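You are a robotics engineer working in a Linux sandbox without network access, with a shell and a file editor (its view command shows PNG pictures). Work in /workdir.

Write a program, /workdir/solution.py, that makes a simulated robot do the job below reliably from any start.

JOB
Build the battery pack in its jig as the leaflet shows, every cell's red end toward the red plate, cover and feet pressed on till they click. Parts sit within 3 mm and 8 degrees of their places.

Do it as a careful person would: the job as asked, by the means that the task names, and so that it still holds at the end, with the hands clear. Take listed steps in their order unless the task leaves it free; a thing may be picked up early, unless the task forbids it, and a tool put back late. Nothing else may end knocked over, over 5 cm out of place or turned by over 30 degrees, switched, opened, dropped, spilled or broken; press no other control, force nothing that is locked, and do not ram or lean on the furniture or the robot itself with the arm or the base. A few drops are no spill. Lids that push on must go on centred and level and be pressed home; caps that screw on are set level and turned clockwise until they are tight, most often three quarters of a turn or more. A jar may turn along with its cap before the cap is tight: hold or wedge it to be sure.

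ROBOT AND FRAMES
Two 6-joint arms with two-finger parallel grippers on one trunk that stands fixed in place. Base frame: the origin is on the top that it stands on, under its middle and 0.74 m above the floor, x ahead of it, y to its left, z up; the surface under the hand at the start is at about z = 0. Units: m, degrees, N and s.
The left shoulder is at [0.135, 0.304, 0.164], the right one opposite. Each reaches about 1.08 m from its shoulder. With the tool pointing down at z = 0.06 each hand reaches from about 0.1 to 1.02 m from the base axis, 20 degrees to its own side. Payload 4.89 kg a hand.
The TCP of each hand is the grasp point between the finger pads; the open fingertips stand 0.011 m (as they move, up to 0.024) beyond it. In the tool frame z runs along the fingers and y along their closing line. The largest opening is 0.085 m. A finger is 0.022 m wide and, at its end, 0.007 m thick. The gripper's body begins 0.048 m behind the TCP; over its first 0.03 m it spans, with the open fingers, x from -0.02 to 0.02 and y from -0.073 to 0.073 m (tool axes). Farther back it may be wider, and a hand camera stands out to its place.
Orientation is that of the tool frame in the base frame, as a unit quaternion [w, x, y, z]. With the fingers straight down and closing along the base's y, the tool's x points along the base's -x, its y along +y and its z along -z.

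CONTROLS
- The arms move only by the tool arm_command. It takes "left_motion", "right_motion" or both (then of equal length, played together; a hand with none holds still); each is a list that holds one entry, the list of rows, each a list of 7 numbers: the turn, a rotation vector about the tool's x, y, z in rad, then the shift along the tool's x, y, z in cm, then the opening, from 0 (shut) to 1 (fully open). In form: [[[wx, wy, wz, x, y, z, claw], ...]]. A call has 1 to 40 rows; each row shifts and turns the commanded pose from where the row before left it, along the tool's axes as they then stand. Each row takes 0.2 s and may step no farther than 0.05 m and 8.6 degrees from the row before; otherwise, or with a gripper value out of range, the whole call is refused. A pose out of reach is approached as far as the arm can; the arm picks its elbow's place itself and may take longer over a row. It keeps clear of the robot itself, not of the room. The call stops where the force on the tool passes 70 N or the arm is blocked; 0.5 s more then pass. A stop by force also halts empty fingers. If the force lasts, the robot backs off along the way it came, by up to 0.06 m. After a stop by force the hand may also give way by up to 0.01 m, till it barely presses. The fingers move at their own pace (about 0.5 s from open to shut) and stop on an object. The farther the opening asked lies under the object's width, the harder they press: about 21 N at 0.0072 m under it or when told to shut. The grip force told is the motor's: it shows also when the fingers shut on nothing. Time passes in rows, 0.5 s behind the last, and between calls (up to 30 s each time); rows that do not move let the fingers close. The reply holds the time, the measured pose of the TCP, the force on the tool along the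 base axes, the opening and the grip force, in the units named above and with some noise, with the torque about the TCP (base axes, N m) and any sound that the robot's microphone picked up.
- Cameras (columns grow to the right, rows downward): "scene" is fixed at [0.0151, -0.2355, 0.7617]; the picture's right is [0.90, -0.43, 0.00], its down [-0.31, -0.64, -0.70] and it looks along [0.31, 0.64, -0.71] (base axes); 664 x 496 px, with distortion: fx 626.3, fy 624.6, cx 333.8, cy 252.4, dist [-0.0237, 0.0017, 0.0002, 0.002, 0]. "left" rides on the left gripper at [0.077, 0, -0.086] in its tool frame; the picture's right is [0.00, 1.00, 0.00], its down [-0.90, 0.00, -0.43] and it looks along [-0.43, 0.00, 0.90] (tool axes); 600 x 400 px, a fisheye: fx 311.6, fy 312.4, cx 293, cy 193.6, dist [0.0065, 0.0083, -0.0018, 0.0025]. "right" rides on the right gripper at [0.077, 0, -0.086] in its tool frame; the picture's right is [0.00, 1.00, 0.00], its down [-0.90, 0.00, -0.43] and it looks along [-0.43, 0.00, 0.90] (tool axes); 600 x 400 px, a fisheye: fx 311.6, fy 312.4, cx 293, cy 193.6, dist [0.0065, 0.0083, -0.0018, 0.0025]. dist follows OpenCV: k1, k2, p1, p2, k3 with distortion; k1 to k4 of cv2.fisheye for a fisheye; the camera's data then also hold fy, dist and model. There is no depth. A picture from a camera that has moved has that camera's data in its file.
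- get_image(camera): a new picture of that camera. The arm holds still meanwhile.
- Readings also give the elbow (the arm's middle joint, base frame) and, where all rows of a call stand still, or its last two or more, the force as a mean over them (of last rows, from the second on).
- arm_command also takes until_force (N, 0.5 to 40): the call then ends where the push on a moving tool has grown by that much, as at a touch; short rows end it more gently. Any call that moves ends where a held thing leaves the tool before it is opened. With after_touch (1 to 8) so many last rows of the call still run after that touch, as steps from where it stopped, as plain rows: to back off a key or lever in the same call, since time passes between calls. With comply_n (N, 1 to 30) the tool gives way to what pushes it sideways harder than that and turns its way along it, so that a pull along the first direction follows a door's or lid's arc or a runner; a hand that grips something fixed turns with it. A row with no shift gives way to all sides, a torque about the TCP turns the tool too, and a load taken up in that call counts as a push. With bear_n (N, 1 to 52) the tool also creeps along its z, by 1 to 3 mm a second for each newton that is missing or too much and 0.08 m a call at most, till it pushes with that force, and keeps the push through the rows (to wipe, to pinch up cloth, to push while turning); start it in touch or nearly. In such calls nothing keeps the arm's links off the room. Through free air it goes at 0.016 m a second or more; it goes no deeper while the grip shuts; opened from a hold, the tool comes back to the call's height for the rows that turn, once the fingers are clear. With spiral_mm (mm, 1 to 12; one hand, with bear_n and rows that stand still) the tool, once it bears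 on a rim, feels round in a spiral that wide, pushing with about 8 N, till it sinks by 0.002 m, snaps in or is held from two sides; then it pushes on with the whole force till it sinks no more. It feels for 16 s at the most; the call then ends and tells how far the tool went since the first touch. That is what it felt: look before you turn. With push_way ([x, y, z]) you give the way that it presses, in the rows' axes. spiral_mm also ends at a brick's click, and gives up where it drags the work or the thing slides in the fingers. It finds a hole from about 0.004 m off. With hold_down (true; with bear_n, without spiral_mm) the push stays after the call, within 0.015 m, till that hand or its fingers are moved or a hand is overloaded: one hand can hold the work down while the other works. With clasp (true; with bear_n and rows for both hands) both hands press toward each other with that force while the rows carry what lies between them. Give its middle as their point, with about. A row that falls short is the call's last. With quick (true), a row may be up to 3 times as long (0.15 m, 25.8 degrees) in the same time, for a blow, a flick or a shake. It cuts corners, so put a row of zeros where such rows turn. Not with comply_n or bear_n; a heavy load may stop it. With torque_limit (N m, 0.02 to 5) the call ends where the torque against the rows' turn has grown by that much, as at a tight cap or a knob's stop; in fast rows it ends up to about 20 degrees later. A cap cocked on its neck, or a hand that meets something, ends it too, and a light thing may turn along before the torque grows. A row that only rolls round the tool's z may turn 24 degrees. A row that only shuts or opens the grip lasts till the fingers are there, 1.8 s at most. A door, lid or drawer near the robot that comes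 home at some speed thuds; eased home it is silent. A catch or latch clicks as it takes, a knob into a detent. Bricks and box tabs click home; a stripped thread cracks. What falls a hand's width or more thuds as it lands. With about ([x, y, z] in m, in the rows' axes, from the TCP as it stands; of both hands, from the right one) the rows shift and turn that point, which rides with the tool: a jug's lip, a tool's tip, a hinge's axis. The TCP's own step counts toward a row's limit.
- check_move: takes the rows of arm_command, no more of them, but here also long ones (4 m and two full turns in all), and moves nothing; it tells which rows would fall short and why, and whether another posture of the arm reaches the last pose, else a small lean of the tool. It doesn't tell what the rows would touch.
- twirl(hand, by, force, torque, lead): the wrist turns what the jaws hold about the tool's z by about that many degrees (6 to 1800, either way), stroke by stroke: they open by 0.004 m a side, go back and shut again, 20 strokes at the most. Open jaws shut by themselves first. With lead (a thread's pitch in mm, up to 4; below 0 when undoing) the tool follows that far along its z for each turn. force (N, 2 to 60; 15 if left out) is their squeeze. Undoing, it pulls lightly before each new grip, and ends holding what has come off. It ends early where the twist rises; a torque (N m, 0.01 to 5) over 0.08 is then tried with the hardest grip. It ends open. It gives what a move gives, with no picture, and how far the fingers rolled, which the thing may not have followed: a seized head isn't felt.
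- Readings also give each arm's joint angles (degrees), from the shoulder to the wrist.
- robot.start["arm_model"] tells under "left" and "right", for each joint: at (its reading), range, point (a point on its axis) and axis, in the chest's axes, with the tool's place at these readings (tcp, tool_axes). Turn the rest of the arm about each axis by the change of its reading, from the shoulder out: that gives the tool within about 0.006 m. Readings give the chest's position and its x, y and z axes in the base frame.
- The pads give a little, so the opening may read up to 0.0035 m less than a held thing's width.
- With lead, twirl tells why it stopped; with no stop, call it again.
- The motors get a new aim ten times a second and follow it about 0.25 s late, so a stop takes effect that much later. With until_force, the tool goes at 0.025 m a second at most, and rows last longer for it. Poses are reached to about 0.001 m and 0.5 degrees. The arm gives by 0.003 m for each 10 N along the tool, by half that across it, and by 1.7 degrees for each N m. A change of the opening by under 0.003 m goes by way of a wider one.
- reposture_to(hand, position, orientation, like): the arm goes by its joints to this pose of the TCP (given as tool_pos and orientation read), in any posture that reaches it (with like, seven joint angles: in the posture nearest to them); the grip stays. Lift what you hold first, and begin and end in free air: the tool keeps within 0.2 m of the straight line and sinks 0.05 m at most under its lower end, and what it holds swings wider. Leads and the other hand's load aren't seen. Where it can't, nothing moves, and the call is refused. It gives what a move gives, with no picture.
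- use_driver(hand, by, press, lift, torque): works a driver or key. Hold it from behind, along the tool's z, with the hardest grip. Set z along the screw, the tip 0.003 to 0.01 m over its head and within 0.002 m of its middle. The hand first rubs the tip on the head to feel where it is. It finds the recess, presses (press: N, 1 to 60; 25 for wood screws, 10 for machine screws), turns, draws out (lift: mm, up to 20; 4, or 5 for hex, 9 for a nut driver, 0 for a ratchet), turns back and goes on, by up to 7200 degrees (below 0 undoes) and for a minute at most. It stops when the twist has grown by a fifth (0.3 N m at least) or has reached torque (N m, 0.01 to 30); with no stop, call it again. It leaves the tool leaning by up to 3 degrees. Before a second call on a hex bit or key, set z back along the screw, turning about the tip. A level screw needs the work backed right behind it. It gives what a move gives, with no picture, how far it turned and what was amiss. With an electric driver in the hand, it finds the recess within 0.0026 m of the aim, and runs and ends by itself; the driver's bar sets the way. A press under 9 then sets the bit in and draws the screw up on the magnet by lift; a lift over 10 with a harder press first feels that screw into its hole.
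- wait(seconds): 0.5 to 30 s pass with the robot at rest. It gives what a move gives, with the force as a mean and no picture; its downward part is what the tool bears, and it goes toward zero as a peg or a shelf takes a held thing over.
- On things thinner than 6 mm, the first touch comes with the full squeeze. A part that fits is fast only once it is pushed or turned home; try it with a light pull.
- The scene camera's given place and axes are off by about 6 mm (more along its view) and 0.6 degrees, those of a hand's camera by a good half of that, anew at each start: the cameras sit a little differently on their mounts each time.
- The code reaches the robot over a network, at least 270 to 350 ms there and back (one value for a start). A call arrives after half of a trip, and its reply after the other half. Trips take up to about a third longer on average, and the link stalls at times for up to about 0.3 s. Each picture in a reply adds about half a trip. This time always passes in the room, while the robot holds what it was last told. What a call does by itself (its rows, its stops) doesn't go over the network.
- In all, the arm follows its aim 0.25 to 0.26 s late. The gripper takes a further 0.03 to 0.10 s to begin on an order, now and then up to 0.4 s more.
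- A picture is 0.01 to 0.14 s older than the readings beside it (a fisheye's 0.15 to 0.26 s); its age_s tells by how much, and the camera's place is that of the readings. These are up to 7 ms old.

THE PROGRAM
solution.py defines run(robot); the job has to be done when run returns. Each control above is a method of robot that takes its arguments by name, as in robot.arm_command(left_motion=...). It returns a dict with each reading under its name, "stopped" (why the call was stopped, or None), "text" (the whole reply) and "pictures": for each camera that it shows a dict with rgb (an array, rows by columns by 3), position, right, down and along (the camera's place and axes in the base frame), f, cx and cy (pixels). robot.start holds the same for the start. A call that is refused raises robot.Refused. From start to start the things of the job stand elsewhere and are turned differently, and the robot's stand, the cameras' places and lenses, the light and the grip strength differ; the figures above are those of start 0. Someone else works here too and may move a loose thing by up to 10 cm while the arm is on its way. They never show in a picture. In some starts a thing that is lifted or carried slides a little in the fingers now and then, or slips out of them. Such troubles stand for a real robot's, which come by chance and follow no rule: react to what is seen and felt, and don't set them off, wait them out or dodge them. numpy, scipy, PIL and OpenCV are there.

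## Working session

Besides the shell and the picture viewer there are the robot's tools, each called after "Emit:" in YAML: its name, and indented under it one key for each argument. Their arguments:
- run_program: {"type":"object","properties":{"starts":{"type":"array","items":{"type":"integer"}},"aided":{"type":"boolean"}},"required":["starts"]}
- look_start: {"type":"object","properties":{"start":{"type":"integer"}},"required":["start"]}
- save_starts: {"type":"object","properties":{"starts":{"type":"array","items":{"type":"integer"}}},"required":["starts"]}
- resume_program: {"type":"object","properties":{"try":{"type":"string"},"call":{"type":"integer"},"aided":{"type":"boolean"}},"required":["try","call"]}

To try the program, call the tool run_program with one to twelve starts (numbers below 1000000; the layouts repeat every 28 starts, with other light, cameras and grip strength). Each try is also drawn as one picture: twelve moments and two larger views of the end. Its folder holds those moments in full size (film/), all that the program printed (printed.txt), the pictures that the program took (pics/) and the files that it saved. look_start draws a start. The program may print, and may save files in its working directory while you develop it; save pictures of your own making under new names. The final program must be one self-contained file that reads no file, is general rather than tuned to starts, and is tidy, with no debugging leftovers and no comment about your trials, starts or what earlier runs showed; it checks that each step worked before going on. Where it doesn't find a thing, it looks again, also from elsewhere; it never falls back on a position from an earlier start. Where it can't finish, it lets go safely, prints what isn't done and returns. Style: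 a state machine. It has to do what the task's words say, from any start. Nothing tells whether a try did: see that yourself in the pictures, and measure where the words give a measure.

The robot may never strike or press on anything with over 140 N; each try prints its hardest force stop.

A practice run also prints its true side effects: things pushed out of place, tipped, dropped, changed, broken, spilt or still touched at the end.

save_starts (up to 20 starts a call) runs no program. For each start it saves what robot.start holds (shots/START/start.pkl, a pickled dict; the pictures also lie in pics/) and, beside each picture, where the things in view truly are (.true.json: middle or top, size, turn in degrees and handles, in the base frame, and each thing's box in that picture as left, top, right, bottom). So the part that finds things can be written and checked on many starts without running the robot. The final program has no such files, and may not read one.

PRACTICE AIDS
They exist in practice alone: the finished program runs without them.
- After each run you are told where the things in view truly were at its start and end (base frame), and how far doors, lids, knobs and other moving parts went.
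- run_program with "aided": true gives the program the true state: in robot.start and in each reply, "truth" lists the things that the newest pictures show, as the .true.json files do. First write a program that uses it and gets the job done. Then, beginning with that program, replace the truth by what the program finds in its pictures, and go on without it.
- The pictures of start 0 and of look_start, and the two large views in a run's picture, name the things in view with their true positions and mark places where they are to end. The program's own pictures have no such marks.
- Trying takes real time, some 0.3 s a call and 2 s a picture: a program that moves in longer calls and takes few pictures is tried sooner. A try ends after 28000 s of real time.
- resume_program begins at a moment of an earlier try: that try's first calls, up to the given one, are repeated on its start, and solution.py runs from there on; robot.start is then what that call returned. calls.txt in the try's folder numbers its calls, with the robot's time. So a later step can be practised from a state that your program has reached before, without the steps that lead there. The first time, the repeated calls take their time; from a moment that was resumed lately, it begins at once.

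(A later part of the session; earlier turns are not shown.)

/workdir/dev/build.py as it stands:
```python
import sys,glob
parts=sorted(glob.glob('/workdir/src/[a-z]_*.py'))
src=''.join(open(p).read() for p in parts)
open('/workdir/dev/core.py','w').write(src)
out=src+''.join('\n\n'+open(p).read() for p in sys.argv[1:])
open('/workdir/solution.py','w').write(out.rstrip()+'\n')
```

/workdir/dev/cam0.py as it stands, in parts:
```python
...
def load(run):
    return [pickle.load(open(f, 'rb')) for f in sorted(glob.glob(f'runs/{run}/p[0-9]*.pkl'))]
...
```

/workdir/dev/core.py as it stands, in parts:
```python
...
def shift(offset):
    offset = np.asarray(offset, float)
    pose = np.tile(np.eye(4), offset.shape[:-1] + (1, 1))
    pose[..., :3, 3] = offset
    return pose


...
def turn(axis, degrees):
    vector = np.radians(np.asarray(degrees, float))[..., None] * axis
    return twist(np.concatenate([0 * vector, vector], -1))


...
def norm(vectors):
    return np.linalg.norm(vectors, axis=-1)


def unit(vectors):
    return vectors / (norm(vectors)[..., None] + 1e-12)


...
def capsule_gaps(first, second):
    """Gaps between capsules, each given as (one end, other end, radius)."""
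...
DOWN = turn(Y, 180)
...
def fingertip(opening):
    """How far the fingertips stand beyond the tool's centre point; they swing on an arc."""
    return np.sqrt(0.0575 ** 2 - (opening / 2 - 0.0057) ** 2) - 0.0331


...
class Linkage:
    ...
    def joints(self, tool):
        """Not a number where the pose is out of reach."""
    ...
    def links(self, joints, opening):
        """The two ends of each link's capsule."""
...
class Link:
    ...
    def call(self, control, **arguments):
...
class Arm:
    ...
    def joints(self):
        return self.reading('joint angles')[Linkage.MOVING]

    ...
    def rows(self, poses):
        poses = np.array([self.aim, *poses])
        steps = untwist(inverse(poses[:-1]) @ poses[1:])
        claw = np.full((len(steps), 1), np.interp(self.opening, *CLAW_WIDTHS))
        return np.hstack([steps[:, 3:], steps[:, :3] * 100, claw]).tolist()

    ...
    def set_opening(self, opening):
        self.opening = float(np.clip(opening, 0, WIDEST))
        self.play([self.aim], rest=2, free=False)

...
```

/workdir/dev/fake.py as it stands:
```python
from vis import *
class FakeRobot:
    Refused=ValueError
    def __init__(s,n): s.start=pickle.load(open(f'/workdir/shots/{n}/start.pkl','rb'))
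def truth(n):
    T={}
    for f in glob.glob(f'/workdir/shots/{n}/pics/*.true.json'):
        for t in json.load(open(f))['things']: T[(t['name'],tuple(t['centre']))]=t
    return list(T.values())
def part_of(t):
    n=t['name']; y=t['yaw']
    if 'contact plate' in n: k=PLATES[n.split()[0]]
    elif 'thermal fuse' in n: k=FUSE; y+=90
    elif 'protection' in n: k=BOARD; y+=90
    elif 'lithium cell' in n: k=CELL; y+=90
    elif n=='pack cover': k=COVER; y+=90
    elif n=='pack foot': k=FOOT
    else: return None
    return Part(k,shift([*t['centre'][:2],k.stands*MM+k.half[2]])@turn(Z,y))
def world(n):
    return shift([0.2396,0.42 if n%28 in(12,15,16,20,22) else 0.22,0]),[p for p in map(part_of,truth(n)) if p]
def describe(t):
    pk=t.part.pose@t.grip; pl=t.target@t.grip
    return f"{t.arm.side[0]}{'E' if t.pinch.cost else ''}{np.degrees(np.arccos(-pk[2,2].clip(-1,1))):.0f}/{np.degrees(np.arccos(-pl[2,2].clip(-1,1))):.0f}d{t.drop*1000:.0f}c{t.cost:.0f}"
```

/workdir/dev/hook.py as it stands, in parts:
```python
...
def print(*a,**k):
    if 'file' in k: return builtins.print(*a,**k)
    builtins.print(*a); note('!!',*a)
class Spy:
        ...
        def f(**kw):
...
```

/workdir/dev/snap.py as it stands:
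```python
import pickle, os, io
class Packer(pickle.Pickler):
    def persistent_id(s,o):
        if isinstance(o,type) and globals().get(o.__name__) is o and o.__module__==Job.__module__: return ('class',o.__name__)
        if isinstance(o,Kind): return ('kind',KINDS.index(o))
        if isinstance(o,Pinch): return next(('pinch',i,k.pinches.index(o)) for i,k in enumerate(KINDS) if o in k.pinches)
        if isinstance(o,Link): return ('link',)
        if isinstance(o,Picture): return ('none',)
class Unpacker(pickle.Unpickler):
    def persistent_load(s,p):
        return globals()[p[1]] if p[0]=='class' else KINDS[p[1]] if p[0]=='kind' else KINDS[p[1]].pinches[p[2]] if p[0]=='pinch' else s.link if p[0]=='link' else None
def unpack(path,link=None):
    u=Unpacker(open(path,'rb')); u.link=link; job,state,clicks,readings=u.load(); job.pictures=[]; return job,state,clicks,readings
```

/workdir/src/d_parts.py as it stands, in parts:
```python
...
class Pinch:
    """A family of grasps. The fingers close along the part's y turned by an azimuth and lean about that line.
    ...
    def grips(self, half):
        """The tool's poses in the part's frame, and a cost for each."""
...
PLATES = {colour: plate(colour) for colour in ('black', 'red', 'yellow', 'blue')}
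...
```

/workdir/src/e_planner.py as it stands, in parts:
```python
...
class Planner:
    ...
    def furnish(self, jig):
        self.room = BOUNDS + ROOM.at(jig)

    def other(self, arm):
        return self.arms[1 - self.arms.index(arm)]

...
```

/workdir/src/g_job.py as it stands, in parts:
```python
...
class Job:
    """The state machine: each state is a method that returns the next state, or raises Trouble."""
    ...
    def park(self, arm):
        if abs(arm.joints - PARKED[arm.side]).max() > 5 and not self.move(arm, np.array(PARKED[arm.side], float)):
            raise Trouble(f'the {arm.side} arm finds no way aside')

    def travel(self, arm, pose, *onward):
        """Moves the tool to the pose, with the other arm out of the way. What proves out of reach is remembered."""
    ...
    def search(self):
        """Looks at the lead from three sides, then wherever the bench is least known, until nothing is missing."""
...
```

Emit:
run_program:
  starts: [14,16,19,22]
  aided: true

```text
start 14: the program ran to its end; ended at 545 s after 234 calls; force stops 0; side effects: none; picture: runs/024_start14/film.png
truly, at the start (base frame, m): black contact plate middle [0.235, 0.448, 0.013], turned -23.0 degrees; blue contact plate middle [0.161, 0.479, 0.013], turned -23.0 degrees; yellow contact plate middle [0.272, 0.432, 0.013], turned -23.0 degrees; red contact plate middle [0.198, 0.463, 0.013], turned -23.0 degrees; green protection board middle [0.394, 0.172, 0.016], turned -88.0 degrees; white thermal fuse middle [0.309, 0.417, 0.013], turned -113.0 degrees; teal lithium cell middle [0.331, 0.267, 0.013], turned 2.0 degrees; teal lithium cell middle [0.333, 0.228, 0.013], turned 2.0 degrees; teal lithium cell middle [0.335,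 0.189, 0.013], turned -178.0 degrees; teal lithium cell middle [0.336, 0.15, 0.013], turned 2.0 degrees; teal lithium cell middle [0.338, 0.111, 0.013], turned -178.0 degrees; teal lithium cell middle [0.339, 0.072, 0.013], turned 2.0 degrees; pack cover middle [0.466, 0.208, 0.009], turned -87.0 degrees; pack foot middle [0.363, 0.525, 0.006], turned -58.0 degrees; pack foot middle [0.341, 0.32, 0.006], turned -123.0 degrees; slim netbook battery middle [0.467, -0.055, 0.006], turned -90.0 degrees
truly, at the end (base frame, m): black contact plate middle [0.236, 0.329, 0.018], turned -90.0 degrees; blue contact plate middle [0.162, 0.478, 0.013], turned -23.0 degrees; yellow contact plate middle [0.237, 0.184, 0.018], turned -90.0 degrees; red contact plate middle [0.237, 0.111, 0.018], turned -90.0 degrees; green protection board middle [0.394, 0.172, 0.016], turned -88.0 degrees; white thermal fuse middle [0.31, 0.417, 0.013], turned -113.0 degrees; teal lithium cell middle [0.331, 0.267, 0.013], turned 2.0 degrees; teal lithium cell middle [0.333, 0.228, 0.013], turned 2.0 degrees; teal lithium cell middle [0.335, 0.189, 0.013], turned -178.0 degrees; teal lithium cell middle [0.336, 0.15, 0.013], turned 2.0 degrees; teal lithium cell middle [0.338, 0.111, 0.013], turned -178.0 degrees; teal lithium cell middle [0.339, 0.072, 0.013], turned 2.0 degrees; pack cover middle [0.466, 0.208, 0.009], turned -87.0 degrees; pack foot middle [0.363, 0.525, 0.006], turned -58.0 degrees; pack foot middle [0.341, 0.32, 0.006], turned -123.0 degrees; green main board middle [0.445, -0.3, 0.018], turned -90.0 degrees
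PLAN: there is no way to take the blue plate to its seat
PLAN: there is no way to take the blue plate to its seat
PLAN: there is no way to take the blue plate to its seat
PLAN: there is no way to take the blue plate to its seat
PLAN: there is no way to take the blue plate to its seat
PLAN: there is no way to take the blue plate to its seat
PLAN: there is no way to take the blue plate to its seat
PLAN: there is no way to take the blue plate to its seat
Not done: blue plate, board, fuse, back cell 1, back cell 2, back cell 3, front cell 1, front cell 2, front cell 3, cover, foot 1, foot 2.

start 16: the program ran to its end; ended at 1322 s after 732 calls; force stops 0; side effects: none; picture: runs/024_start16/film.png
truly, at the start (base frame, m): black contact plate middle [0.28, 0.64, 0.013], turned -30.0 degrees; blue contact plate middle [0.211, 0.68, 0.013], turned -30.0 degrees; yellow contact plate middle [0.315, 0.62, 0.013], turned -30.0 degrees; red contact plate middle [0.246, 0.66, 0.013], turned -30.0 degrees; green protection board middle [0.406, 0.372, 0.016], turned -86.0 degrees; white thermal fuse middle [0.35, 0.6, 0.013], turned -120.0 degrees; teal lithium cell middle [0.341, 0.465, 0.013], turned 4.0 degrees; teal lithium cell middle [0.343, 0.426, 0.013], turned 4.0 degrees; teal lithium cell middle [0.346, 0.387, 0.013], turned -176.0 degrees; teal lithium cell middle [0.349, 0.348, 0.013], turned 4.0 degrees; teal lithium cell middle [0.352, 0.309, 0.013], turned -176.0 degrees; teal lithium cell middle [0.355, 0.27, 0.013], turned 4.0 degrees; pack cover middle [0.48, 0.414, 0.009], turned -89.0 degrees; pack foot middle [0.412, 0.661, 0.006], turned -72.0 degrees; pack foot middle [0.426, 0.715, 0.006], turned -64.0 degrees; netbook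 leaflet middle [0.614, -0.08, 0.133], turned -90.0 degrees
truly, at the end (base frame, m): pack cover middle [0.24, 0.42, 0.025], turned -90.0 degrees; pack foot middle [0.447, 0.622, 0.006], turned -32.0 degrees; pack foot middle [0.232, 0.518, 0.036], turned -5.0 degrees; grey netbook speaker middle [0.458, -0.305, 0.005], turned -95.0 degrees; purple usb board middle [0.336, -0.406, 0.015], turned -90.0 degrees; grey netbook speaker middle [0.458, -0.385, 0.005], turned -85.0 degrees; card rest middle [0.282, -0.348, 0.006], turned -90.0 degrees; green main board middle [0.445, -0.1, 0.018], turned -90.0 degrees; board rest middle [0.445, -0.1, 0.006], turned -90.0 degrees; blue netbook chassis middle [0.288, -0.1, 0.014], turned -90.0 degrees; netbook leaflet middle [0.614, -0.08, 0.133], turned -90.0 degrees
CARRY: the left arm was stopped: stopped in row 7 (left hand): the held thing left the tool; the commanded pose is now the measured one
GRASP: the foot is not between the fingers
PLAN: there is no way to take the foot to its seat
CARRY: the left arm cannot take the foot there
CARRY: the left arm cannot take the foot there
CARRY: the left arm cannot take the foot there
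Not done: foot 2.

start 19: the program ran to its end; ended at 939 s after 555 calls; force stops 0; side effects: none; picture: runs/024_start19/film.png
truly, at the start (base frame, m): black contact plate middle [0.244, 0.434, 0.013], turned -2.0 degrees; blue contact plate middle [0.164, 0.437, 0.013], turned -2.0 degrees; yellow contact plate middle [0.284, 0.432, 0.013], turned -2.0 degrees; red contact plate middle [0.204, 0.435, 0.013], turned -2.0 degrees; green protection board middle [0.396, 0.242, 0.016], turned -96.0 degrees; white thermal fuse middle [0.324, 0.431, 0.013], turned -92.0 degrees; teal lithium cell middle [0.348, 0.345, 0.013], turned -6.0 degrees; teal lithium cell middle [0.344, 0.306, 0.013], turned -6.0 degrees; teal lithium cell middle [0.34, 0.268, 0.013], turned 174.0 degrees; teal lithium cell middle [0.335, 0.229, 0.013], turned -6.0 degrees; teal lithium cell middle [0.331, 0.19, 0.013], turned 174.0 degrees; teal lithium cell middle [0.327, 0.151, 0.013], turned -6.0 degrees; pack cover middle [0.472, 0.22, 0.009], turned -90.0 degrees; pack foot middle [0.444, 0.502, 0.006], turned -122.0 degrees; pack foot middle [0.371, 0.524, 0.006], turned -54.0 degrees; contact rack middle [0.244, 0.434, 0.005], turned -92.0 degrees
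truly, at the end (base frame, m): black contact plate middle [0.236, 0.329, 0.018], turned -90.0 degrees; red contact plate middle [0.237, 0.111, 0.018], turned -90.0 degrees; green protection board middle [0.261, 0.255, 0.02], turned -90.0 degrees; teal lithium cell middle [0.247, 0.221, 0.018], turned -90.0 degrees; teal lithium cell middle [0.247, 0.147, 0.018], turned -90.0 degrees; teal lithium cell middle [0.226, 0.293, 0.018], turned -90.0 degrees; teal lithium cell middle [0.226, 0.221, 0.018], turned -90.0 degrees; teal lithium cell middle [0.247, 0.294, 0.018], turned -90.0 degrees; teal lithium cell middle [0.226, 0.148, 0.018], turned -90.0 degrees; pack cover middle [0.24, 0.22, 0.025], turned -90.0 degrees; pack foot middle [0.231, 0.318, 0.036], turned -65.0 degrees; pack foot middle [0.233, 0.122, 0.036], turned 10.0 degrees; green main board middle [0.445, -0.3, 0.018], turned -90.0 degrees; board rest middle [0.445, -0.3, 0.006], turned -90.0 degrees; netbook leaflet middle [0.614, -0.28, 0.133], turned -90.0 degrees; blue netbook chassis middle [0.288, -0.3, 0.014], turned -90.0 degrees
GRASP: the right arm was stopped: stopped in row 7 (right hand): the held thing left the tool; the commanded pose is now the measured one
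GRASP: the right arm was stopped: stopped in row 7 (right hand): the held thing left the tool; the commanded pose is now the measured one
The battery pack is built.

start 22: the program ran to its end; ended at 631 s after 282 calls; force stops 0; side effects: none; picture: runs/024_start22/film.png
truly, at the start (base frame, m): black contact plate middle [0.263, 0.678, 0.013], turned 5.0 degrees; blue contact plate middle [0.184, 0.671, 0.013], turned 5.0 degrees; yellow contact plate middle [0.303, 0.682, 0.013], turned 5.0 degrees; red contact plate middle [0.223, 0.675, 0.013], turned 5.0 degrees; green protection board middle [0.403, 0.385, 0.016], turned -97.0 degrees; white thermal fuse middle [0.343, 0.685, 0.013], turned -85.0 degrees; teal lithium cell middle [0.357, 0.489, 0.013], turned -7.0 degrees; teal lithium cell middle [0.352, 0.45, 0.013], turned -7.0 degrees; teal lithium cell middle [0.347, 0.412, 0.013], turned 173.0 degrees; teal lithium cell middle [0.342, 0.373, 0.013], turned -7.0 degrees; teal lithium cell middle [0.338, 0.334, 0.013], turned 173.0 degrees; teal lithium cell middle [0.333, 0.295, 0.013], turned -7.0 degrees; pack cover middle [0.472, 0.42, 0.009], turned -90.0 degrees; pack foot middle [0.414, 0.673, 0.006], turned -64.0 degrees; pack foot middle [0.401, 0.721, 0.006], turned -67.0 degrees; netbook leaflet middle [0.614, -0.08, 0.133], turned -90.0 degrees
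truly, at the end (base frame, m): black contact plate middle [0.236, 0.529, 0.018], turned 90.0 degrees; blue contact plate middle [0.183, 0.671, 0.013], turned 5.0 degrees; yellow contact plate middle [0.236, 0.383, 0.018], turned 90.0 degrees; red contact plate middle [0.236, 0.311, 0.018], turned 90.0 degrees; green protection board middle [0.403, 0.385, 0.016], turned -97.0 degrees; white thermal fuse middle [0.343, 0.685, 0.013], turned -85.0 degrees; teal lithium cell middle [0.357, 0.489, 0.013], turned -7.0 degrees; teal lithium cell middle [0.352, 0.45, 0.013], turned -7.0 degrees; teal lithium cell middle [0.347, 0.412, 0.013], turned 173.0 degrees; teal lithium cell middle [0.342, 0.373, 0.013], turned -7.0 degrees; teal lithium cell middle [0.338, 0.334, 0.013], turned 173.0 degrees; teal lithium cell middle [0.333, 0.295, 0.013], turned -7.0 degrees; pack cover middle [0.472, 0.42, 0.009], turned -90.0 degrees; pack foot middle [0.414, 0.673, 0.006], turned -64.0 degrees; pack foot middle [0.401, 0.721, 0.006], turned -67.0 degrees; grey netbook speaker middle [0.458, -0.305, 0.005], turned -95.0 degrees
APPROACH: the blue plate is not where it was seen
APPROACH: the blue plate is not where it was seen
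APPROACH: the blue plate is not where it was seen
APPROACH: the blue plate is not where it was seen
APPROACH: the blue plate is not where it was seen
APPROACH: the blue plate is not where it was seen
APPROACH: the blue plate is not where it was seen
APPROACH: the blue plate is not where it was seen
Not done: blue plate, board, fuse, back cell 1, back cell 2, back cell 3, front cell 1, front cell 2, front cell 3, cover, foot 1, foot 2.
```

```bash
cd /workdir; for s in 14 22; do echo "--- $s"; cut -c1-200 runs/024_start$s/out.txt | head -36; done; echo --- 19; cut -c1-170 runs/024_start19/out.txt | sed -n '20,45p'; echo --- 16;  cut -c1-200 runs/024_start16/out.txt | tail -42
```

```text
--- 14
calibrated left 5 48 0.14 [ 1.4 -4.  -1.5 -0.7 -1.6 -0.3] [240.  219.6   0.    0.    0.   -0.8]
calibrated right 5 44 0.11 [ 2.8 -0.9 -7.9 -3.6 -5.7 -2.1] [240.5 220.1   0.    0.    0.    1.3]
searched 6 []
black plate right pinch 0 cost 1.2 drop 4.0 ['Seat']
  hover [-0.1 -0.2  2.2] 1.0 0.84 [('black co', [0, 1, 0], 0, -23.0), ('contact ', [0, 1, -8], 0, -113.0)]
  w 0.0052 in hand [  0.    0.3   0.2   0.6 -13.8   3.1] 0.32 0.27 jig 8 [-0.2  0.1] [('black co', [0, 0, 0], 1, -90.0)]
  feel 4.0 [0.6 0.6 5.2] clicks 0
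  press -0.3 clicks 0
  press -0.3 clicks 0
red plate right pinch 0 cost 6.1 drop 4.0 ['Seat']
  hover [0.4 0.  9.3] 1.0 0.91 [('red cont', [-1, 0, 0], 0, -23.0)]
  w 0.0052 in hand [  1.5   0.2  -0.   -0.5 -11.4   1.1] 0.39 0.77 jig 8 [-0.4  0.3] [('red cont', [0, 0, 0], 1, -90.0)]
  feel 4.0 [ 0.5 -0.5  3.6] clicks 0
  press -0.3 clicks 0
  press -0.3 clicks 0
  seated [-0.1  0.4  0.4 69.7 -8.1  4.1] 0.84 0.9 [('red cont', [-1, 0, 0], 0, -90.0)]
yellow plate right pinch 0 cost 0.3 drop 0.5 ['Seat']
  hover [ 0.5 -0.2  5.3] 1.0 0.87 [('yellow c', [-1, 0, 0], 0, -23.0)]
  w 0.0051 in hand [  1.5   0.2   0.2  -0.2 -17.5   2.5] 0.33 0.75 jig 10 [-0.4  0.1] [('yellow c', [-1, 0, 0], 2, -90.0)]
  feel 0.5 [ 1.2 -0.  -0.2] clicks 0
  press -0.2 clicks 0
  press -0.2 clicks 0
  seated [ 0.2  0.7  0.6 77.3 -7.5  4.6] 0.86 0.91 [('yellow c', [0, 1, 0], 0, -90.0)]
blue plate left pinch 3 cost 17.9 drop 0.0 ['NoneType']
blue plate right pinch 3 cost 17.9 drop 0.0 ['NoneType']
blue plate left pinch 3 cost 24.0 drop 0.0 ['NoneType']
blue plate left pinch 3 cost 25.4 drop 0.0 ['NoneType']
blue plate right pinch 3 cost 25.4 drop 0.0 ['NoneType']
!! PLAN: there is no way to take the blue plate to its seat
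searched 3 []
!! PLAN: there is no way to take the blue plate to its seat
searched 3 []
!! PLAN: there is no way to take the blue plate to its seat
searched 3 []
blue plate left pinch 2 cost 20.9 drop 0.0 ['NoneType']
blue plate left pinch 2 cost 21.9 drop 0.0 ['NoneType']
--- 22
calibrated left 5 47 0.06 [-0.4  0.6 -4.3  2.4 -0.5 -0.6] [240.4 419.7   0.    0.    0.   -0. ]
calibrated right 5 41 0.11 [  0.3   4.5 -11.4   0.5   4.9   2.7] [240.9 419.3   0.    0.    0.   -0.4]
searched 6 []
black plate left pinch 0 cost 2.8 drop 5.0 ['Seat']
  hover [-0.5 -0.   3.4] 1.0 0.71 [('black co', [-1, 0, 0], 0, 5.0), ('contact ', [-1, 0, -8], 0, -85.0)]
  w 0.0052 in hand [ -6.4  -0.   -0.9  -0.  144.2  -0.8] 0.16 0.73 jig 8 [-0.3  0.2] [('black co', [0, 0, 0], 1, 90.0)]
  feel 5.0 [-1.   0.   7.5] clicks 0
  feel 5.0 [-0.8 -0.6  7.1] clicks 0
  feel 5.0 [-0.7  0.4  7.2] clicks 0
  feel 5.0 [-1.1 -0.1  7.2] clicks 0
  feel 5.0 [-1.3 -0.2  7. ] clicks 0
  feel 5.0 [-0.5  0.2  7.5] clicks 0
  feel 5.0 [-0.8  1.   7.2] clicks 0
  feel 5.0 [-1.  -0.7  7.1] clicks 0
  feel 5.0 [-0.7  0.5  7.3] clicks 0
  feel 5.0 [-0.9 -0.6  7.2] clicks 0
  press -0.5 clicks 0
  press -0.5 clicks 0
red plate left pinch 0 cost 6.5 drop 4.5 ['Seat']
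  hover [-0.7  0.1  5. ] 1.0 0.87 [('red cont', [-1, -1, 0], 0, 5.0)]
  w 0.0049 in hand [  1.8   0.2  -0.2   0.6 -21.2   3.2] 0.34 0.73 jig 7 [-0.   0.3] [('red cont', [0, 0, -1], 1, 90.0)]
  feel 4.5 [-0.3 -0.4  4.4] clicks 0
  press -0.4 clicks 0
  press -0.4 clicks 0
  seated [ -1.    0.1   1.1 -36.5   3.8   0.4] 0.83 0.84 [('red cont', [-1, 1, 0], 0, 90.0)]
yellow plate left pinch 0 cost 1.7 drop 1.0 ['Seat']
  hover [-0.8  0.1  5.4] 1.0 0.81 [('yellow c', [-1, 1, 0], 0, 5.0)]
  w 0.0049 in hand [  1.9   0.2  -0.6   0.8 -51.8   3.3] 0.4 0.68 jig 10 [-0.2  0.2] [('yellow c', [0, 0, 0], 0, 90.0)]
  feel 1.0 [-0.4 -0.2  1.8] clicks 0
  press -0.5 clicks 0
  press -0.5 clicks 0
  seated [ -0.1  -0.    0.8  -3.7   3.9 -10.5] 0.86 0.85 [('yellow c', [-1, 0, 0], 0, 90.0)]
blue plate left pinch 0 cost 9.2 drop 1.0 ['Seat']
blue plate left pinch 0 cost 15.0 drop 1.0 ['Seat']
blue plate left pinch 0 cost 19.6 drop 1.0 ['Seat']
blue plate left pinch 1 cost 22.4 drop 7.0 ['Seat']
--- 19
  feel 3.5 [-0.3  0.9  6.2] clicks 0
  feel 3.5 [ 0.6 -0.1  5.4] clicks 0
  feel 3.5 [-1.1  0.3  6.7] clicks 0
  feel 3.5 [ 0.6 -0.6  3.2] clicks 0
  press -0.3 clicks 0
  press -0.3 clicks 0
  seated [  0.7   0.7   1.   16.  -16.5 -11.6] 0.8 0.95 [('red cont', [1, 1, 0], 0, -90.0)]
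yellow plate right pinch 0 cost 0.4 drop 0.5 ['Seat']
  hover [-0.7 -0.4 -4.9] 1.0 0.86 [('yellow c', [0, 0, 0], 0, -2.0)]
  w 0.0053 in hand [  0.8  -0.4  -0.3  -0.3 -24.6  -4.9] 0.35 0.64 jig 8 [0.1 0.3] [('yellow c', [1, 0, 0], 0, -90.0)]
  feel 0.5 [0.2 0.4 0.3] clicks 0
  press -0.5 clicks 0
  press -0.5 clicks 0
  seated [ 0.3 -1.1  0.9  6.7 -5.   0.9] 0.88 0.81 [('yellow c', [1, 0, 0], 5, -90.0)]
blue plate right pinch 1 cost 14.9 drop 6.0 ['Seat']
blue plate right pinch 1 cost 16.9 drop 6.5 ['Seat']
  hover [ 0.2 -0.1 -1.6] 1.0 0.92 [('blue con', [0, 1, 0], 0, -2.0)]
  w 0.0398 in hand [ -1.6   0.1  -0.2  -0.3 154.3   0.1] 0.7 0.93 jig 10 [0.3 0.6] [('blue con', [0, -1, 0], 1, 90.0)]
  feel 6.5 [ 0.6 -0.4  7.5] clicks 0
  press -0.2 clicks 0
  press -0.2 clicks 0
  seated [  0.9  -0.9   0.3  21.8 -11.9  -8.2] 0.82 0.98 [('blue con', [0, 0, 0], 8, 90.0)]
board right pinch 0 cost 3.0 drop 5.5 ['Seat']
  hover [-0.1  0.5  0.9] 1.0 0.78 [('green pr', [0, 0, 4], 0, -96.0)]
  w 0.0041 in hand [  1.9  -0.2  -0.2   1.2 -54.3  -2.1] 0.18 0.9 jig 6 [0.5 0.2] [('green pr', [0, 1, 3], 1, -90.0)]
  feel 5.5 [0.3 0.9 6.1] clicks 0
--- 16
searched 3 []
foot 1 left pinch 0 cost 2.0 drop 0.0 ['Seat']
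  hover [  0.4   0.2 -12.5] 1.0 0.77 [('pack foo', [-1, 0, -2], 124, -65.0)]
!! GRASP: the foot is not between the fingers
searched 3 []
foot 1 left pinch 0 cost 3.6 drop 0.0 ['Seat']
  hover [-0.3  0.1  0.9] 1.0 0.99 [('pack foo', [0, -1, 0], 0, -64.0)]
  w 0.0126 in hand [ -0.3  -0.   -0.8   0.  -28.3  -0. ] 0.41 0.7 jig 0 [0. 0.] [('pack foo', [1, 0, 1], 3, -4.0)]
  feel 0.0 [-1.   0.4 -1.1] clicks 2
  press 0.1 clicks 2
  press 0.1 clicks 2
!! PLAN: there is no way to take the foot to its seat
searched 3 []
foot 2 left pinch 1 cost 0.5 drop 0.0 ['NoneType']
  hover [ 0.1 -0.2 -3.3] 1.0 0.91 [('pack foo', [-1, 0, 0], 90, -60.0)]
searched 3 []
foot 2 left pinch 1 cost 19.7 drop 6.5 ['NoneType']
  hover [-0.3 -0.1  1.2] 1.0 0.95 [('pack foo', [0, 0, 0], 90, -60.0)]
!! CARRY: the left arm cannot take the foot there
searched 3 []
foot 2 left pinch 1 cost 0.0 drop 0.0 ['NoneType']
  hover [0.3 0.1 9.5] 1.0 0.89 [('pack foo', [-1, 0, -1], 90, -60.0)]
searched 3 []
foot 2 left pinch 1 cost 19.3 drop 6.5 ['NoneType']
  hover [-0.2  0.   3.2] 1.0 0.93 [('pack foo', [0, 0, -1], 90, -61.0)]
!! CARRY: the left arm cannot take the foot there
searched 3 []
foot 2 left pinch 1 cost 0.5 drop 0.0 ['NoneType']
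  hover [ 0.4  0.  16.5] 1.0 0.89 [('pack foo', [-1, 0, 0], 90, -62.0)]
searched 3 []
foot 2 left pinch 1 cost 24.0 drop 6.5 ['NoneType']
foot 2 left pinch 1 cost 0.1 drop 0.0 ['NoneType']
  hover [ 0.2  0.  -4.5] 1.0 0.92 [('pack foo', [-1, 0, 0], 90, -63.0)]
searched 3 []
foot 2 left pinch 1 cost 21.5 drop 6.5 ['NoneType']
foot 2 left pinch 1 cost 0.0 drop 0.0 ['NoneType']
  hover [  0.1   0.2 -10.1] 1.0 0.9 [('pack foo', [-1, 0, -1], 90, -32.0)]
searched 3 []
foot 2 left pinch 1 cost 18.8 drop 6.5 ['NoneType']
  hover [-0.4 -0.4 -0.1] 1.0 0.93 [('pack foo', [-1, 0, -1], 90, -32.0)]
!! CARRY: the left arm cannot take the foot there
!! Not done: foot 2.
```

```bash
cd /workdir && grep "fall short" runs/024_start14/log.txt | cut -c1-260 | sed 's/row [0-9, ]*(/(/' | head -30; echo; grep "fall short" runs/024_start22/log.txt | sed 's/row [0-9, ]*(/(/'| cut -c1-260 | head -20; echo; grep "fall short" runs/024_start16/log.txt | sed 's/row [0-9, ]*(/(/'| cut -c1-260 | head -40; cut -c1-200 runs/024_start22/out.txt | sed -n '36,46p'
```

```text
132 check_move {'left_motion': 22} left hand would fall short: (row 21: the arm would meet the robot's body; short by 0.021 m and 0.0 degrees; another posture of the arm reaches the last pose)
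133 check_move {'left_motion': 24} left hand would fall short: (row 23: the arm would meet the robot's body; short by 0.023 m and 0.0 degrees; another posture of the arm reaches the last pose)
134 check_move {'left_motion': 24} left hand would fall short: (row 23: the arm would meet the robot's body; short by 0.025 m and 0.0 degrees; another posture of the arm reaches the last pose)
135 check_move {'left_motion': 23} left hand would fall short: (row 22: the arm would meet the robot's body; short by 0.023 m and 0.0 degrees; another posture of the arm reaches the last pose)
137 check_move {'right_motion': 30} right hand would fall short: (row 29: the arm would meet the robot's body; short by 0.027 m and 0.0 degrees; another posture of the arm reaches the last pose)
138 check_move {'right_motion': 32} right hand would fall short: (row 31: the arm would meet the robot's body; short by 0.029 m and 0.0 degrees; another posture of the arm reaches the last pose)
139 check_move {'right_motion': 36} right hand would fall short: (row 35: the arm would meet the robot's body; short by 0.025 m and 0.0 degrees; another posture of the arm reaches the last pose)
140 check_move {'right_motion': 37} right hand would fall short: (row 36: the arm would meet the robot's body; short by 0.024 m and 0.0 degrees; another posture of the arm reaches the last pose)
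142 check_move {'left_motion': 27} left hand would fall short: (row 26: the arm would meet the robot's body; short by 0.023 m and 0.0 degrees; another posture of the arm reaches the last pose)
143 check_move {'left_motion': 27} left hand would fall short: (row 26: the arm would meet the robot's body; short by 0.023 m and 0.0 degrees; another posture of the arm reaches the last pose)
144 check_move {'left_motion': 26} left hand would fall short: (row 25: the arm would meet the robot's body; short by 0.023 m and 0.0 degrees; another posture of the arm reaches the last pose)
145 check_move {'left_motion': 26} left hand would fall short: (row 25: the arm would meet the robot's body; short by 0.024 m and 0.0 degrees; another posture of the arm reaches the last pose)
147 check_move {'left_motion': 24} left hand would fall short: (row 23: the arm would meet the robot's body; short by 0.021 m and 0.0 degrees; another posture of the arm reaches the last pose)
148 check_move {'left_motion': 25} left hand would fall short: (row 24: the arm would meet the robot's body; short by 0.021 m and 0.0 degrees; another posture of the arm reaches the last pose)
149 check_move {'left_motion': 24} left hand would fall short: (row 23: the arm would meet the robot's body; short by 0.021 m and 0.0 degrees; another posture of the arm reaches the last pose)
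150 check_move {'left_motion': 26} left hand would fall short: (row 25: the arm would meet the robot's body; short by 0.021 m and 0.0 degrees; another posture of the arm reaches the last pose)
152 check_move {'right_motion': 29} right hand would fall short: (row 28: the arm would meet the robot's body; short by 0.024 m and 0.0 degrees; another posture of the arm reaches the last pose)
153 check_move {'right_motion': 31} right hand would fall short: (row 30: the arm would meet the robot's body; short by 0.021 m and 0.0 degrees; another posture of the arm reaches the last pose)
154 check_move {'right_motion': 35} right hand would fall short: (row 34: the arm would meet the robot's body; short by 0.022 m and 0.0 degrees; another posture of the arm reaches the last pose)
155 check_move {'right_motion': 36} right hand would fall short: (row 35: the arm would meet the robot's body; short by 0.022 m and 0.0 degrees; another posture of the arm reaches the last pose)
187 check_move {'left_motion': 24} left hand would fall short: (row 22: the arm would meet the robot's body; short by 0.028 m and 6.0 degrees; no clear posture reaches the last pose from here; it does with the tool turned by
188 check_move {'left_motion': 26} left hand would fall short: (row 23: the arm would meet the robot's body; short by 0.025 m and 5.0 degrees; no clear posture reaches the last pose from here; it does with the tool turne
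189 check_move {'left_motion': 26} left hand would fall short: (row 24: the arm would meet the robot's body; short by 0.032 m and 6.0 degrees; no clear posture reaches the last pose from here; it does with the tool turned by
190 check_move {'left_motion': 26} left hand would fall short: (row 23: the arm would meet the robot's body; short by 0.014 m and 4.0 degrees; no clear posture reaches the last pose from here; it does with the tool turne
192 check_move {'left_motion': 22} left hand would fall short: (row 20: the arm would meet the robot's body; short by 0.035 m and 2.0 degrees; no clear posture reaches the last pose from here; it does with the tool turned by
193 check_move {'left_motion': 24} left hand would fall short: (row 21: the arm would meet the robot's body; short by 0.02 m and 1.0 degrees; no clear posture reaches the last pose from here; it does with the tool turned
194 check_move {'left_motion': 22} left hand would fall short: (row 19: the arm would meet the robot's body; short by 0.008 m and 0.0 degrees; no clear posture reaches the last pose from here; it does with the tool turne
195 check_move {'left_motion': 25} left hand would fall short: (row 23: the arm would meet the robot's body; short by 0.028 m and 2.0 degrees; no clear posture reaches the last pose from here; it does with the tool turned by

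52 check_move {'left_motion': 31} left hand would fall short: (row 21: the arm would meet the robot's body; short by 0.02 m and 7.0 degrees; another posture of the arm reaches the last pose)
53 check_move {'left_motion': 33} left hand would fall short: (row 22: the arm would meet the robot's body; short by 0.019 m and 7.0 degrees; another posture of the arm reaches the last pose)
54 check_move {'left_motion': 37} left hand would fall short: (row 24: the arm would meet the robot's body; short by 0.013 m and 5.0 degrees; another posture of the arm reaches the last pose)
157 check_move {'left_motion': 40} left hand would fall short: (row 38: the arm would meet the robot's body; short by 0.016 m and 0.0 degrees; no clear posture reaches the last pose from here; it does with the tool turned by
158 check_move {'left_motion': 40} left hand would fall short: (row 38: the arm would meet the robot's body; short by 0.018 m and 1.0 degrees; no clear posture reaches the last pose from here; it does with the tool turne
160 check_move {'left_motion': 40} left hand would fall short: (row 38: the arm would meet the robot's body; short by 0.019 m and 0.0 degrees; no clear posture reaches the last pose from here; it does with the tool turned by
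162 check_move {'left_motion': 40} left hand would fall short: (row 38: the arm would meet the robot's body; short by 0.013 m and 0.0 degrees; no clear posture reaches the last pose from here; it does with the tool turned by
163 check_move {'left_motion': 40} left hand would fall short: (row 38: the arm would meet the robot's body; short by 0.011 m and 2.0 degrees; no clear posture reaches the last pose from here; it does with the tool turne
164 check_move {'left_motion': 40} left hand would fall short: (row 38: the arm would meet the robot's body; short by 0.019 m and 2.0 degrees; no clear posture reaches the last pose from here; it does with the tool turne
165 check_move {'left_motion': 40} left hand would fall short: (row 38: the arm would meet the robot's body; short by 0.014 m and 1.0 degrees; no clear posture reaches the last pose from here; it does with the tool turne
189 check_move {'left_motion': 12} left hand would fall short: (row 3: the arm would meet the robot's body; short by 0.009 m and 4.0 degrees; another posture of the arm reaches the last pose)
206 check_move {'left_motion': 12} left hand would fall short: (row 3: the arm would meet the robot's body; short by 0.007 m and 3.0 degrees; another posture of the arm reaches the last pose)
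236 check_move {'left_motion': 12} left hand would fall short: (row 3: the arm would meet the robot's body; short by 0.009 m and 4.0 degrees; another posture of the arm reaches the last pose)
252 check_move {'left_motion': 12} left hand would fall short: (row 3: the arm would meet the robot's body; short by 0.003 m and 1.0 degrees; another posture of the arm reaches the last pose)
268 check_move {'left_motion': 12} left hand would fall short: (row 3: the arm would meet the robot's body; short by 0.009 m and 4.0 degrees; another posture of the arm reaches the last pose)

565 check_move {'left_motion': 27} left hand would fall short: (row 25: the arm would meet the robot's body; short by 0.013 m and 0.0 degrees; another posture of the arm reaches the last pose)
566 check_move {'left_motion': 31} left hand would fall short: (row 29: the arm would meet the robot's body; short by 0.011 m and 0.0 degrees; another posture of the arm reaches the last pose)
567 check_move {'left_motion': 34} left hand would fall short: (row 32: the arm would meet the robot's body; short by 0.007 m and 0.0 degrees; another posture of the arm reaches the last pose)
691 check_move {'left_motion': 8} left hand would fall short: (row 6: the arm would meet the robot's body; short by 0.029 m and 0.0 degrees; another posture of the arm reaches the last pose)
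692 check_move {'left_motion': 12} left hand would fall short: (row 10: the arm would meet the robot's body; short by 0.018 m and 0.0 degrees; another posture of the arm reaches the last pose)
693 check_move {'left_motion': 16} left hand would fall short: (row 14: the arm would meet the robot's body; short by 0.009 m and 0.0 degrees; another posture of the arm reaches the last pose)
694 check_move {'left_motion': 7} left hand would fall short: (row 5: the arm would meet the robot's body; short by 0.007 m and 2.0 degrees; another posture of the arm reaches the last pose)
blue plate left pinch 1 cost 22.4 drop 7.0 ['Seat']
  hover [ -3.9  -0.4 -12.2] 1.0 0.44 [('blue con', [2, 1, 0], 0, 5.0)]
!! APPROACH: the blue plate is not where it was seen
searched 3 []
blue plate left pinch 1 cost 22.0 drop 7.0 ['Seat']
  hover [-4.   0.   5.6] 1.0 0.51 [('blue con', [3, 0, 0], 0, 5.0)]
!! APPROACH: the blue plate is not where it was seen
searched 3 []
blue plate left pinch 1 cost 22.1 drop 7.0 ['Seat']
  hover [-3.3  0.1  3.8] 1.0 0.44 [('blue con', [2, 0, 0], 0, 5.0)]
!! APPROACH: the blue plate is not where it was seen
```

```bash
cd /workdir/dev && cat > x.py <<'EOF'
def run(robot):
    spy=Spy(robot); job=Job(spy); P=job.planner; J=shift([0.24,0.42,0]); P.furnish(J); L,R=job.arms
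    base=L.linkage.base; res=[]
    L.set_opening(0); R.set_opening(0)
    def probe(arm,poses,tag):
        j0,j1=arm.joints,arm.linkage.joints(poses[0])
        if np.isnan(j1).any(): return
        way=list(arm.linkage.tool(np.linspace(j0,j1,7)[1:-1]))
        text=job.link.call('check_move',**{arm.side+'_motion':[arm.rows(way+list(poses))]})['text']
        res.append((tag,arm.side,np.array(way+list(poses)),arm.width,text,P.other(arm).joints))
    def tool(az,z,r,down):
        out=np.array([np.cos(np.radians(az)),np.sin(np.radians(az)),0])
        return shift(base*(1,1,0)+out*r+Z*z)@turn(Z,az)@turn(Y,90-down)@turn(Z,180)@DOWN@shift(-fingertip(0)*Z)
    job.travel(L,shift([0.3,0.5,0.2])@turn(Z,20)@turn(Y,40)@turn(Z,180)@DOWN)
    for az in range(-60,181,15):
        for z in (0.01,0.035,0.06,0.09,0.12):
            probe(L,[tool(az,z,0.155-0.0025*i,20) for i in range(35)],('base',az,z))
    pickle.dump(res,open('probe.pkl','wb'))
    job.park(L)
    part=shift([0.161,0.479,0.01325])@turn(Z,-23)
    for op in (0.046,):
        R.set_opening(op)
        job.travel(R,shift([0.3,0.42,0.12])@turn(Z,157)@DOWN)
        for az in (0,180):
          for lean in (20,30,40,50,55):
            for off in (0,4,8):
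                t=part@Pinch((az,),40,13,(lean if az==0 else -lean,),3,(off,)).grips(PLATES['blue'].half)[0][0]
                probe(R,[t@shift(-0.002*i*Z) for i in range(34,-1,-1)],('blue',az,lean,off))
    pickle.dump(res,open('probe.pkl','wb'))
EOF
cd /workdir; python3 dev/build.py dev/snap.py dev/hook.py dev/x.py
```

```text
(no output)
```

Emit:
run_program:
  starts: [22]
  aided: true

```text
start 22: the program ran to its end; ended at 74 s after 126 calls; force stops 0; side effects: none; picture: runs/025_start22/film.png
truly, at the start (base frame, m): black contact plate middle [0.263, 0.678, 0.013], turned 5.0 degrees; blue contact plate middle [0.184, 0.671, 0.013], turned 5.0 degrees; yellow contact plate middle [0.303, 0.682, 0.013], turned 5.0 degrees; red contact plate middle [0.223, 0.675, 0.013], turned 5.0 degrees; green protection board middle [0.403, 0.385, 0.016], turned -97.0 degrees; white thermal fuse middle [0.343, 0.685, 0.013], turned -85.0 degrees; teal lithium cell middle [0.357, 0.489, 0.013], turned -7.0 degrees; teal lithium cell middle [0.352, 0.45, 0.013], turned -7.0 degrees; teal lithium cell middle [0.347, 0.412, 0.013], turned 173.0 degrees; teal lithium cell middle [0.342, 0.373, 0.013], turned -7.0 degrees; teal lithium cell middle [0.338, 0.334, 0.013], turned 173.0 degrees; teal lithium cell middle [0.333, 0.295, 0.013], turned -7.0 degrees; pack cover middle [0.472, 0.42, 0.009], turned -90.0 degrees; pack foot middle [0.414, 0.673, 0.006], turned -64.0 degrees; pack foot middle [0.401, 0.721, 0.006], turned -67.0 degrees; netbook leaflet middle [0.614, -0.08, 0.133], turned -90.0 degrees
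truly, at the end (base frame, m): black contact plate middle [0.263, 0.678, 0.013], turned 5.0 degrees; blue contact plate middle [0.184, 0.671, 0.013], turned 5.0 degrees; yellow contact plate middle [0.303, 0.682, 0.013], turned 5.0 degrees; red contact plate middle [0.223, 0.675, 0.013], turned 5.0 degrees; green protection board middle [0.403, 0.385, 0.016], turned -97.0 degrees; white thermal fuse middle [0.343, 0.685, 0.013], turned -85.0 degrees; teal lithium cell middle [0.357, 0.489, 0.013], turned -7.0 degrees; teal lithium cell middle [0.352, 0.45, 0.013], turned -7.0 degrees; teal lithium cell middle [0.347, 0.412, 0.013], turned 173.0 degrees; teal lithium cell middle [0.342, 0.373, 0.013], turned -7.0 degrees; teal lithium cell middle [0.338, 0.334, 0.013], turned 173.0 degrees; teal lithium cell middle [0.333, 0.295, 0.013], turned -7.0 degrees; pack cover middle [0.472, 0.42, 0.009], turned -90.0 degrees; pack foot middle [0.414, 0.673, 0.006], turned -64.0 degrees; pack foot middle [0.401, 0.721, 0.006], turned -67.0 degrees; lower pack shell middle [0.24, 0.42, 0.014], turned -90.0 degrees
```

```bash
cd /workdir/dev && cat > p5.py <<'EOF'
from fake import *
import re
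res=pickle.load(open('/workdir/runs/025_start22/probe.pkl','rb'))
def stop(poses,text):
    m=re.search(r'fall short: row ([\d, ]+)',text)
    if not m: return None
    rows=[int(v) for v in re.findall(r'\d+',m.group(1))]
    why=re.search(r'\(row \d+: ([^;.)]*)',text).group(1); short=float(re.search(r'short by ([\d.]+)',text).group(1))
    return rows[0],why,short
if __name__=='__main__':
  last=None
  for tag,side,poses,w,text,oj in res:
    s=stop(poses,text)
    if tag[0]=='base':
        if tag[1]!=last: print(); print(tag[1],end=': '); last=tag[1]
        print(f"z{tag[2]*1000:.0f}:"+('-' if not s else f"row{s[0]}{s[1][-8:]}" if s[0]<=6 else f"{155-2.5*(s[0]-6)+s[2]*1000:.0f}{s[1][-4:]}"),end='  ')
    else: print(tag,round(w,3),s and (f'back {2*(40-s[0])+s[2]*1000:.0f}',s[1][-8:]))
EOF
python3 p5.py
```

```text
-60: z10:78body  z35:106body  z60:106body  z90:74body  z120:88body  
-45: z10:78body  z35:106body  z60:106body  z90:74body  z120:88body  
-30: z10:-  z35:98body  z60:98body  z90:74body  z120:88body  
-15: z10:-  z35:-  z60:-  z90:-  z120:-  
0: z10:-  z35:106body  z60:106body  z90:-  z120:-  
15: z10:-  z35:-  z60:-  z90:-  z120:-  
30: z10:-  z35:-  z60:-  z90:-  z120:-  
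45: z10:-  z35:-  z60:-  z90:-  z120:-  
60: z10:79body  z35:106body  z60:106body  z90:99body  z120:86body  
75: z10:78body  z35:106body  z60:106body  z90:99body  z120:86body  
90: z10:-  z35:100body  z60:100body  z90:92body  z120:86body  
105: z10:-  z35:102body  z60:102body  z90:94body  z120:86body  
120: z10:80body  z35:108body  z60:108body  z90:100body  z120:86body  
135: z10:80body  z35:109body  z60:109body  z90:101body  z120:86body  
150: z10:139lder  z35:139lder  z60:139lder  z90:139lder  z120:139lder  
165: z10:row6shoulder  z35:row6shoulder  z60:row6shoulder  z90:row6shoulder  z120:row6shoulder  
180: z10:row5shoulder  z35:row5shoulder  z60:row5shoulder  z90:row5shoulder  z120:row5shoulder  ('blue', 0, 20, 0) 0.046 ('back 61', "t's body")
('blue', 0, 20, 4) 0.046 ('back 51', "t's body")
('blue', 0, 20, 8) 0.046 ('back 38', "t's body")
('blue', 0, 30, 0) 0.046 ('back 40', "t's body")
('blue', 0, 30, 4) 0.046 ('back 32', "t's body")
('blue', 0, 30, 8) 0.046 ('back 25', "t's body")
('blue', 0, 40, 0) 0.046 ('back 30', "t's body")
('blue', 0, 40, 4) 0.046 ('back 24', "t's body")
('blue', 0, 40, 8) 0.046 None
('blue', 0, 50, 0) 0.046 ('back 23', "t's body")
('blue', 0, 50, 4) 0.046 None
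('blue', 0, 50, 8) 0.046 None
('blue', 0, 55, 0) 0.046 None
('blue', 0, 55, 4) 0.046 None
('blue', 0, 55, 8) 0.046 None
('blue', 180, 20, 0) 0.046 None
('blue', 180, 20, 4) 0.046 None
('blue', 180, 20, 8) 0.046 None
('blue', 180, 30, 0) 0.046 None
('blue', 180, 30, 4) 0.046 None
('blue', 180, 30, 8) 0.046 None
('blue', 180, 40, 0) 0.046 None
('blue', 180, 40, 4) 0.046 None
('blue', 180, 40, 8) 0.046 None
('blue', 180, 50, 0) 0.046 None
('blue', 180, 50, 4) 0.046 None
('blue', 180, 50, 8) 0.046 None
('blue', 180, 55, 0) 0.046 None
('blue', 180, 55, 4) 0.046 None
('blue', 180, 55, 8) 0.046 None
```

```bash
cd /workdir/dev && python3 - <<'EOF'
from p5 import *
for tag,side,poses,w,text,oj in res:
    if tag in (('base',15,0.06),('base',0,0.06),('base',30,0.06),('base',0,0.09),('blue',180,20,0),('blue',0,20,0),('blue',0,50,4),('blue',0,50,0),('base',-60,0.06)): print(tag,text,'\n')
EOF
```

```text
('base', -60, 0.06) left hand would fall short: row 27, 28, 29, 30, 31, 32, 33, 34, 35, 36, 37, 38, 39, 40 (row 27: the arm would meet the robot's body; short by 0.004 m and 0.0 degrees; no clear posture reaches the last pose from here) 

('base', 0, 0.06) left hand would fall short: row 27 (row 27: the arm would meet the robot's body; short by 0.003 m and 0.0 degrees; no clear posture reaches the last pose from here) 

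('base', 0, 0.09) every row is in reach 

('base', 15, 0.06) every row is in reach 

('base', 30, 0.06) every row is in reach 

('blue', 0, 20, 0) right hand would fall short: row 11, 12, 13, 14, 15, 16, 17, 18, 19, 20, 21, 22, 23, 24, 25, 26, 27, 28, 29, 30, 31, 32, 33, 34, 35, 36, 37, 38, 39, 40 (row 11: the arm would meet the robot's body; short by 0.003 m and 0.0 degrees; no clear posture reaches the last pose from here) 

('blue', 0, 50, 0) right hand would fall short: row 31, 32, 33, 34, 35, 36, 37, 38, 39, 40 (row 31: the arm would meet the robot's body; short by 0.005 m and 0.0 degrees; no clear posture reaches the last pose from here) 

('blue', 0, 50, 4) every row is in reach 

('blue', 180, 20, 0) every row is in reach 
```

```bash
cd /workdir/dev && cat > p6.py <<'EOF'
exec(open('p2.py').read().split('def pts')[0])
import p5
S=[(R,T,0.047) for T,op in D]
for tag,side,poses,w,text,oj in p5.res:
    s=p5.stop(poses,text)
    if s and s[0]>7 and 'body' in s[1] and not(tag[0]=='base' and tag[2]>0.08):
        d=poses[s[0]-1][:3,3]-poses[s[0]-2][:3,3]; S.append((L if side=='left' else R,shift(-unit(d)*s[2])@poses[s[0]-1],w))
AB=[arm.linkage.links(arm.linkage.joints(T),w) for arm,T,w in S]; a=np.array([x[0] for x in AB]); b=np.array([x[1] for x in AB]); print(len(S))
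pts=a[:,10:,None]+(b-a)[:,10:,None]*np.linspace(0,1,9)[:,None]
def rep(name,f,x0):
    r=least_squares(f,x0,loss='soft_l1'); g=f(r.x); print(name,(r.x*1000).round(1),g.std().round(1),np.percentile(g,[0,5,95,100]).round(),g[117:].round().astype(int))
def rad(k): return np.array([0.063,0.025,k,k,.01,.01,.01,.01])
rep('capsule',lambda v:capsule_gaps((a[:,10:],b[:,10:],rad(v[3])),(np.array([0.06,0.42,v[0]]),np.array([0.06,0.42,v[0]+0.01]),v[2])).min(-1)*1000,[0.05,0,0.095,0.025])
def cyl(v):
    q=np.stack([norm(pts[...,:2]-[v[0],v[1]])-v[3],v[2]-pts[...,2]],-1); d=norm(np.maximum(q,0))+np.minimum(q.max(-1),0)
    return (d.min(-1)-rad(v[4])-v[5]).min(-1)*1000
rep('cyl',cyl,[0.06,0.42,0.04,0.08,0.025,0.01])
rep('cyl0',lambda v:cyl([0.06,0.42,*v]),[0.04,0.08,0.025,0.01])
EOF
python3 p6.py
```

```text
117
152
capsule [59.2 -0.  94.6 29.2] 5.3 [-16. -11.   5.   7.] [-15   4   3 -16   5   3  -4  -5   4   2 -14   5   3 -15   5   3  -2  -3   0  -2 -13   6   5 -13   7   6   4   4   1   5   5   5   6   7   7]
cyl [ 54.1 421.2  22.  107.8  36.8 -15.3] 5.5 [-14. -10.   9.  12.] [ 0  9  9  1 10 10  3  3 10 10 -1  7  7 -4  6  6 -2 -2 -2 -2 -5  3  3 -7  3  3 -4 -4 -4  5  5  5 11 11 12]
cyl0 [  2.6 121.5  34.5 -32.2] 6.1 [-16. -12.   9.  11.] [ 1  9  9  1  9  9  0  0  8  8  1  9  9  1  9  9  2  2  4  4  1 10 10  1 11 11 -5 -5 -5  5  5  5 10 11 10]
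```

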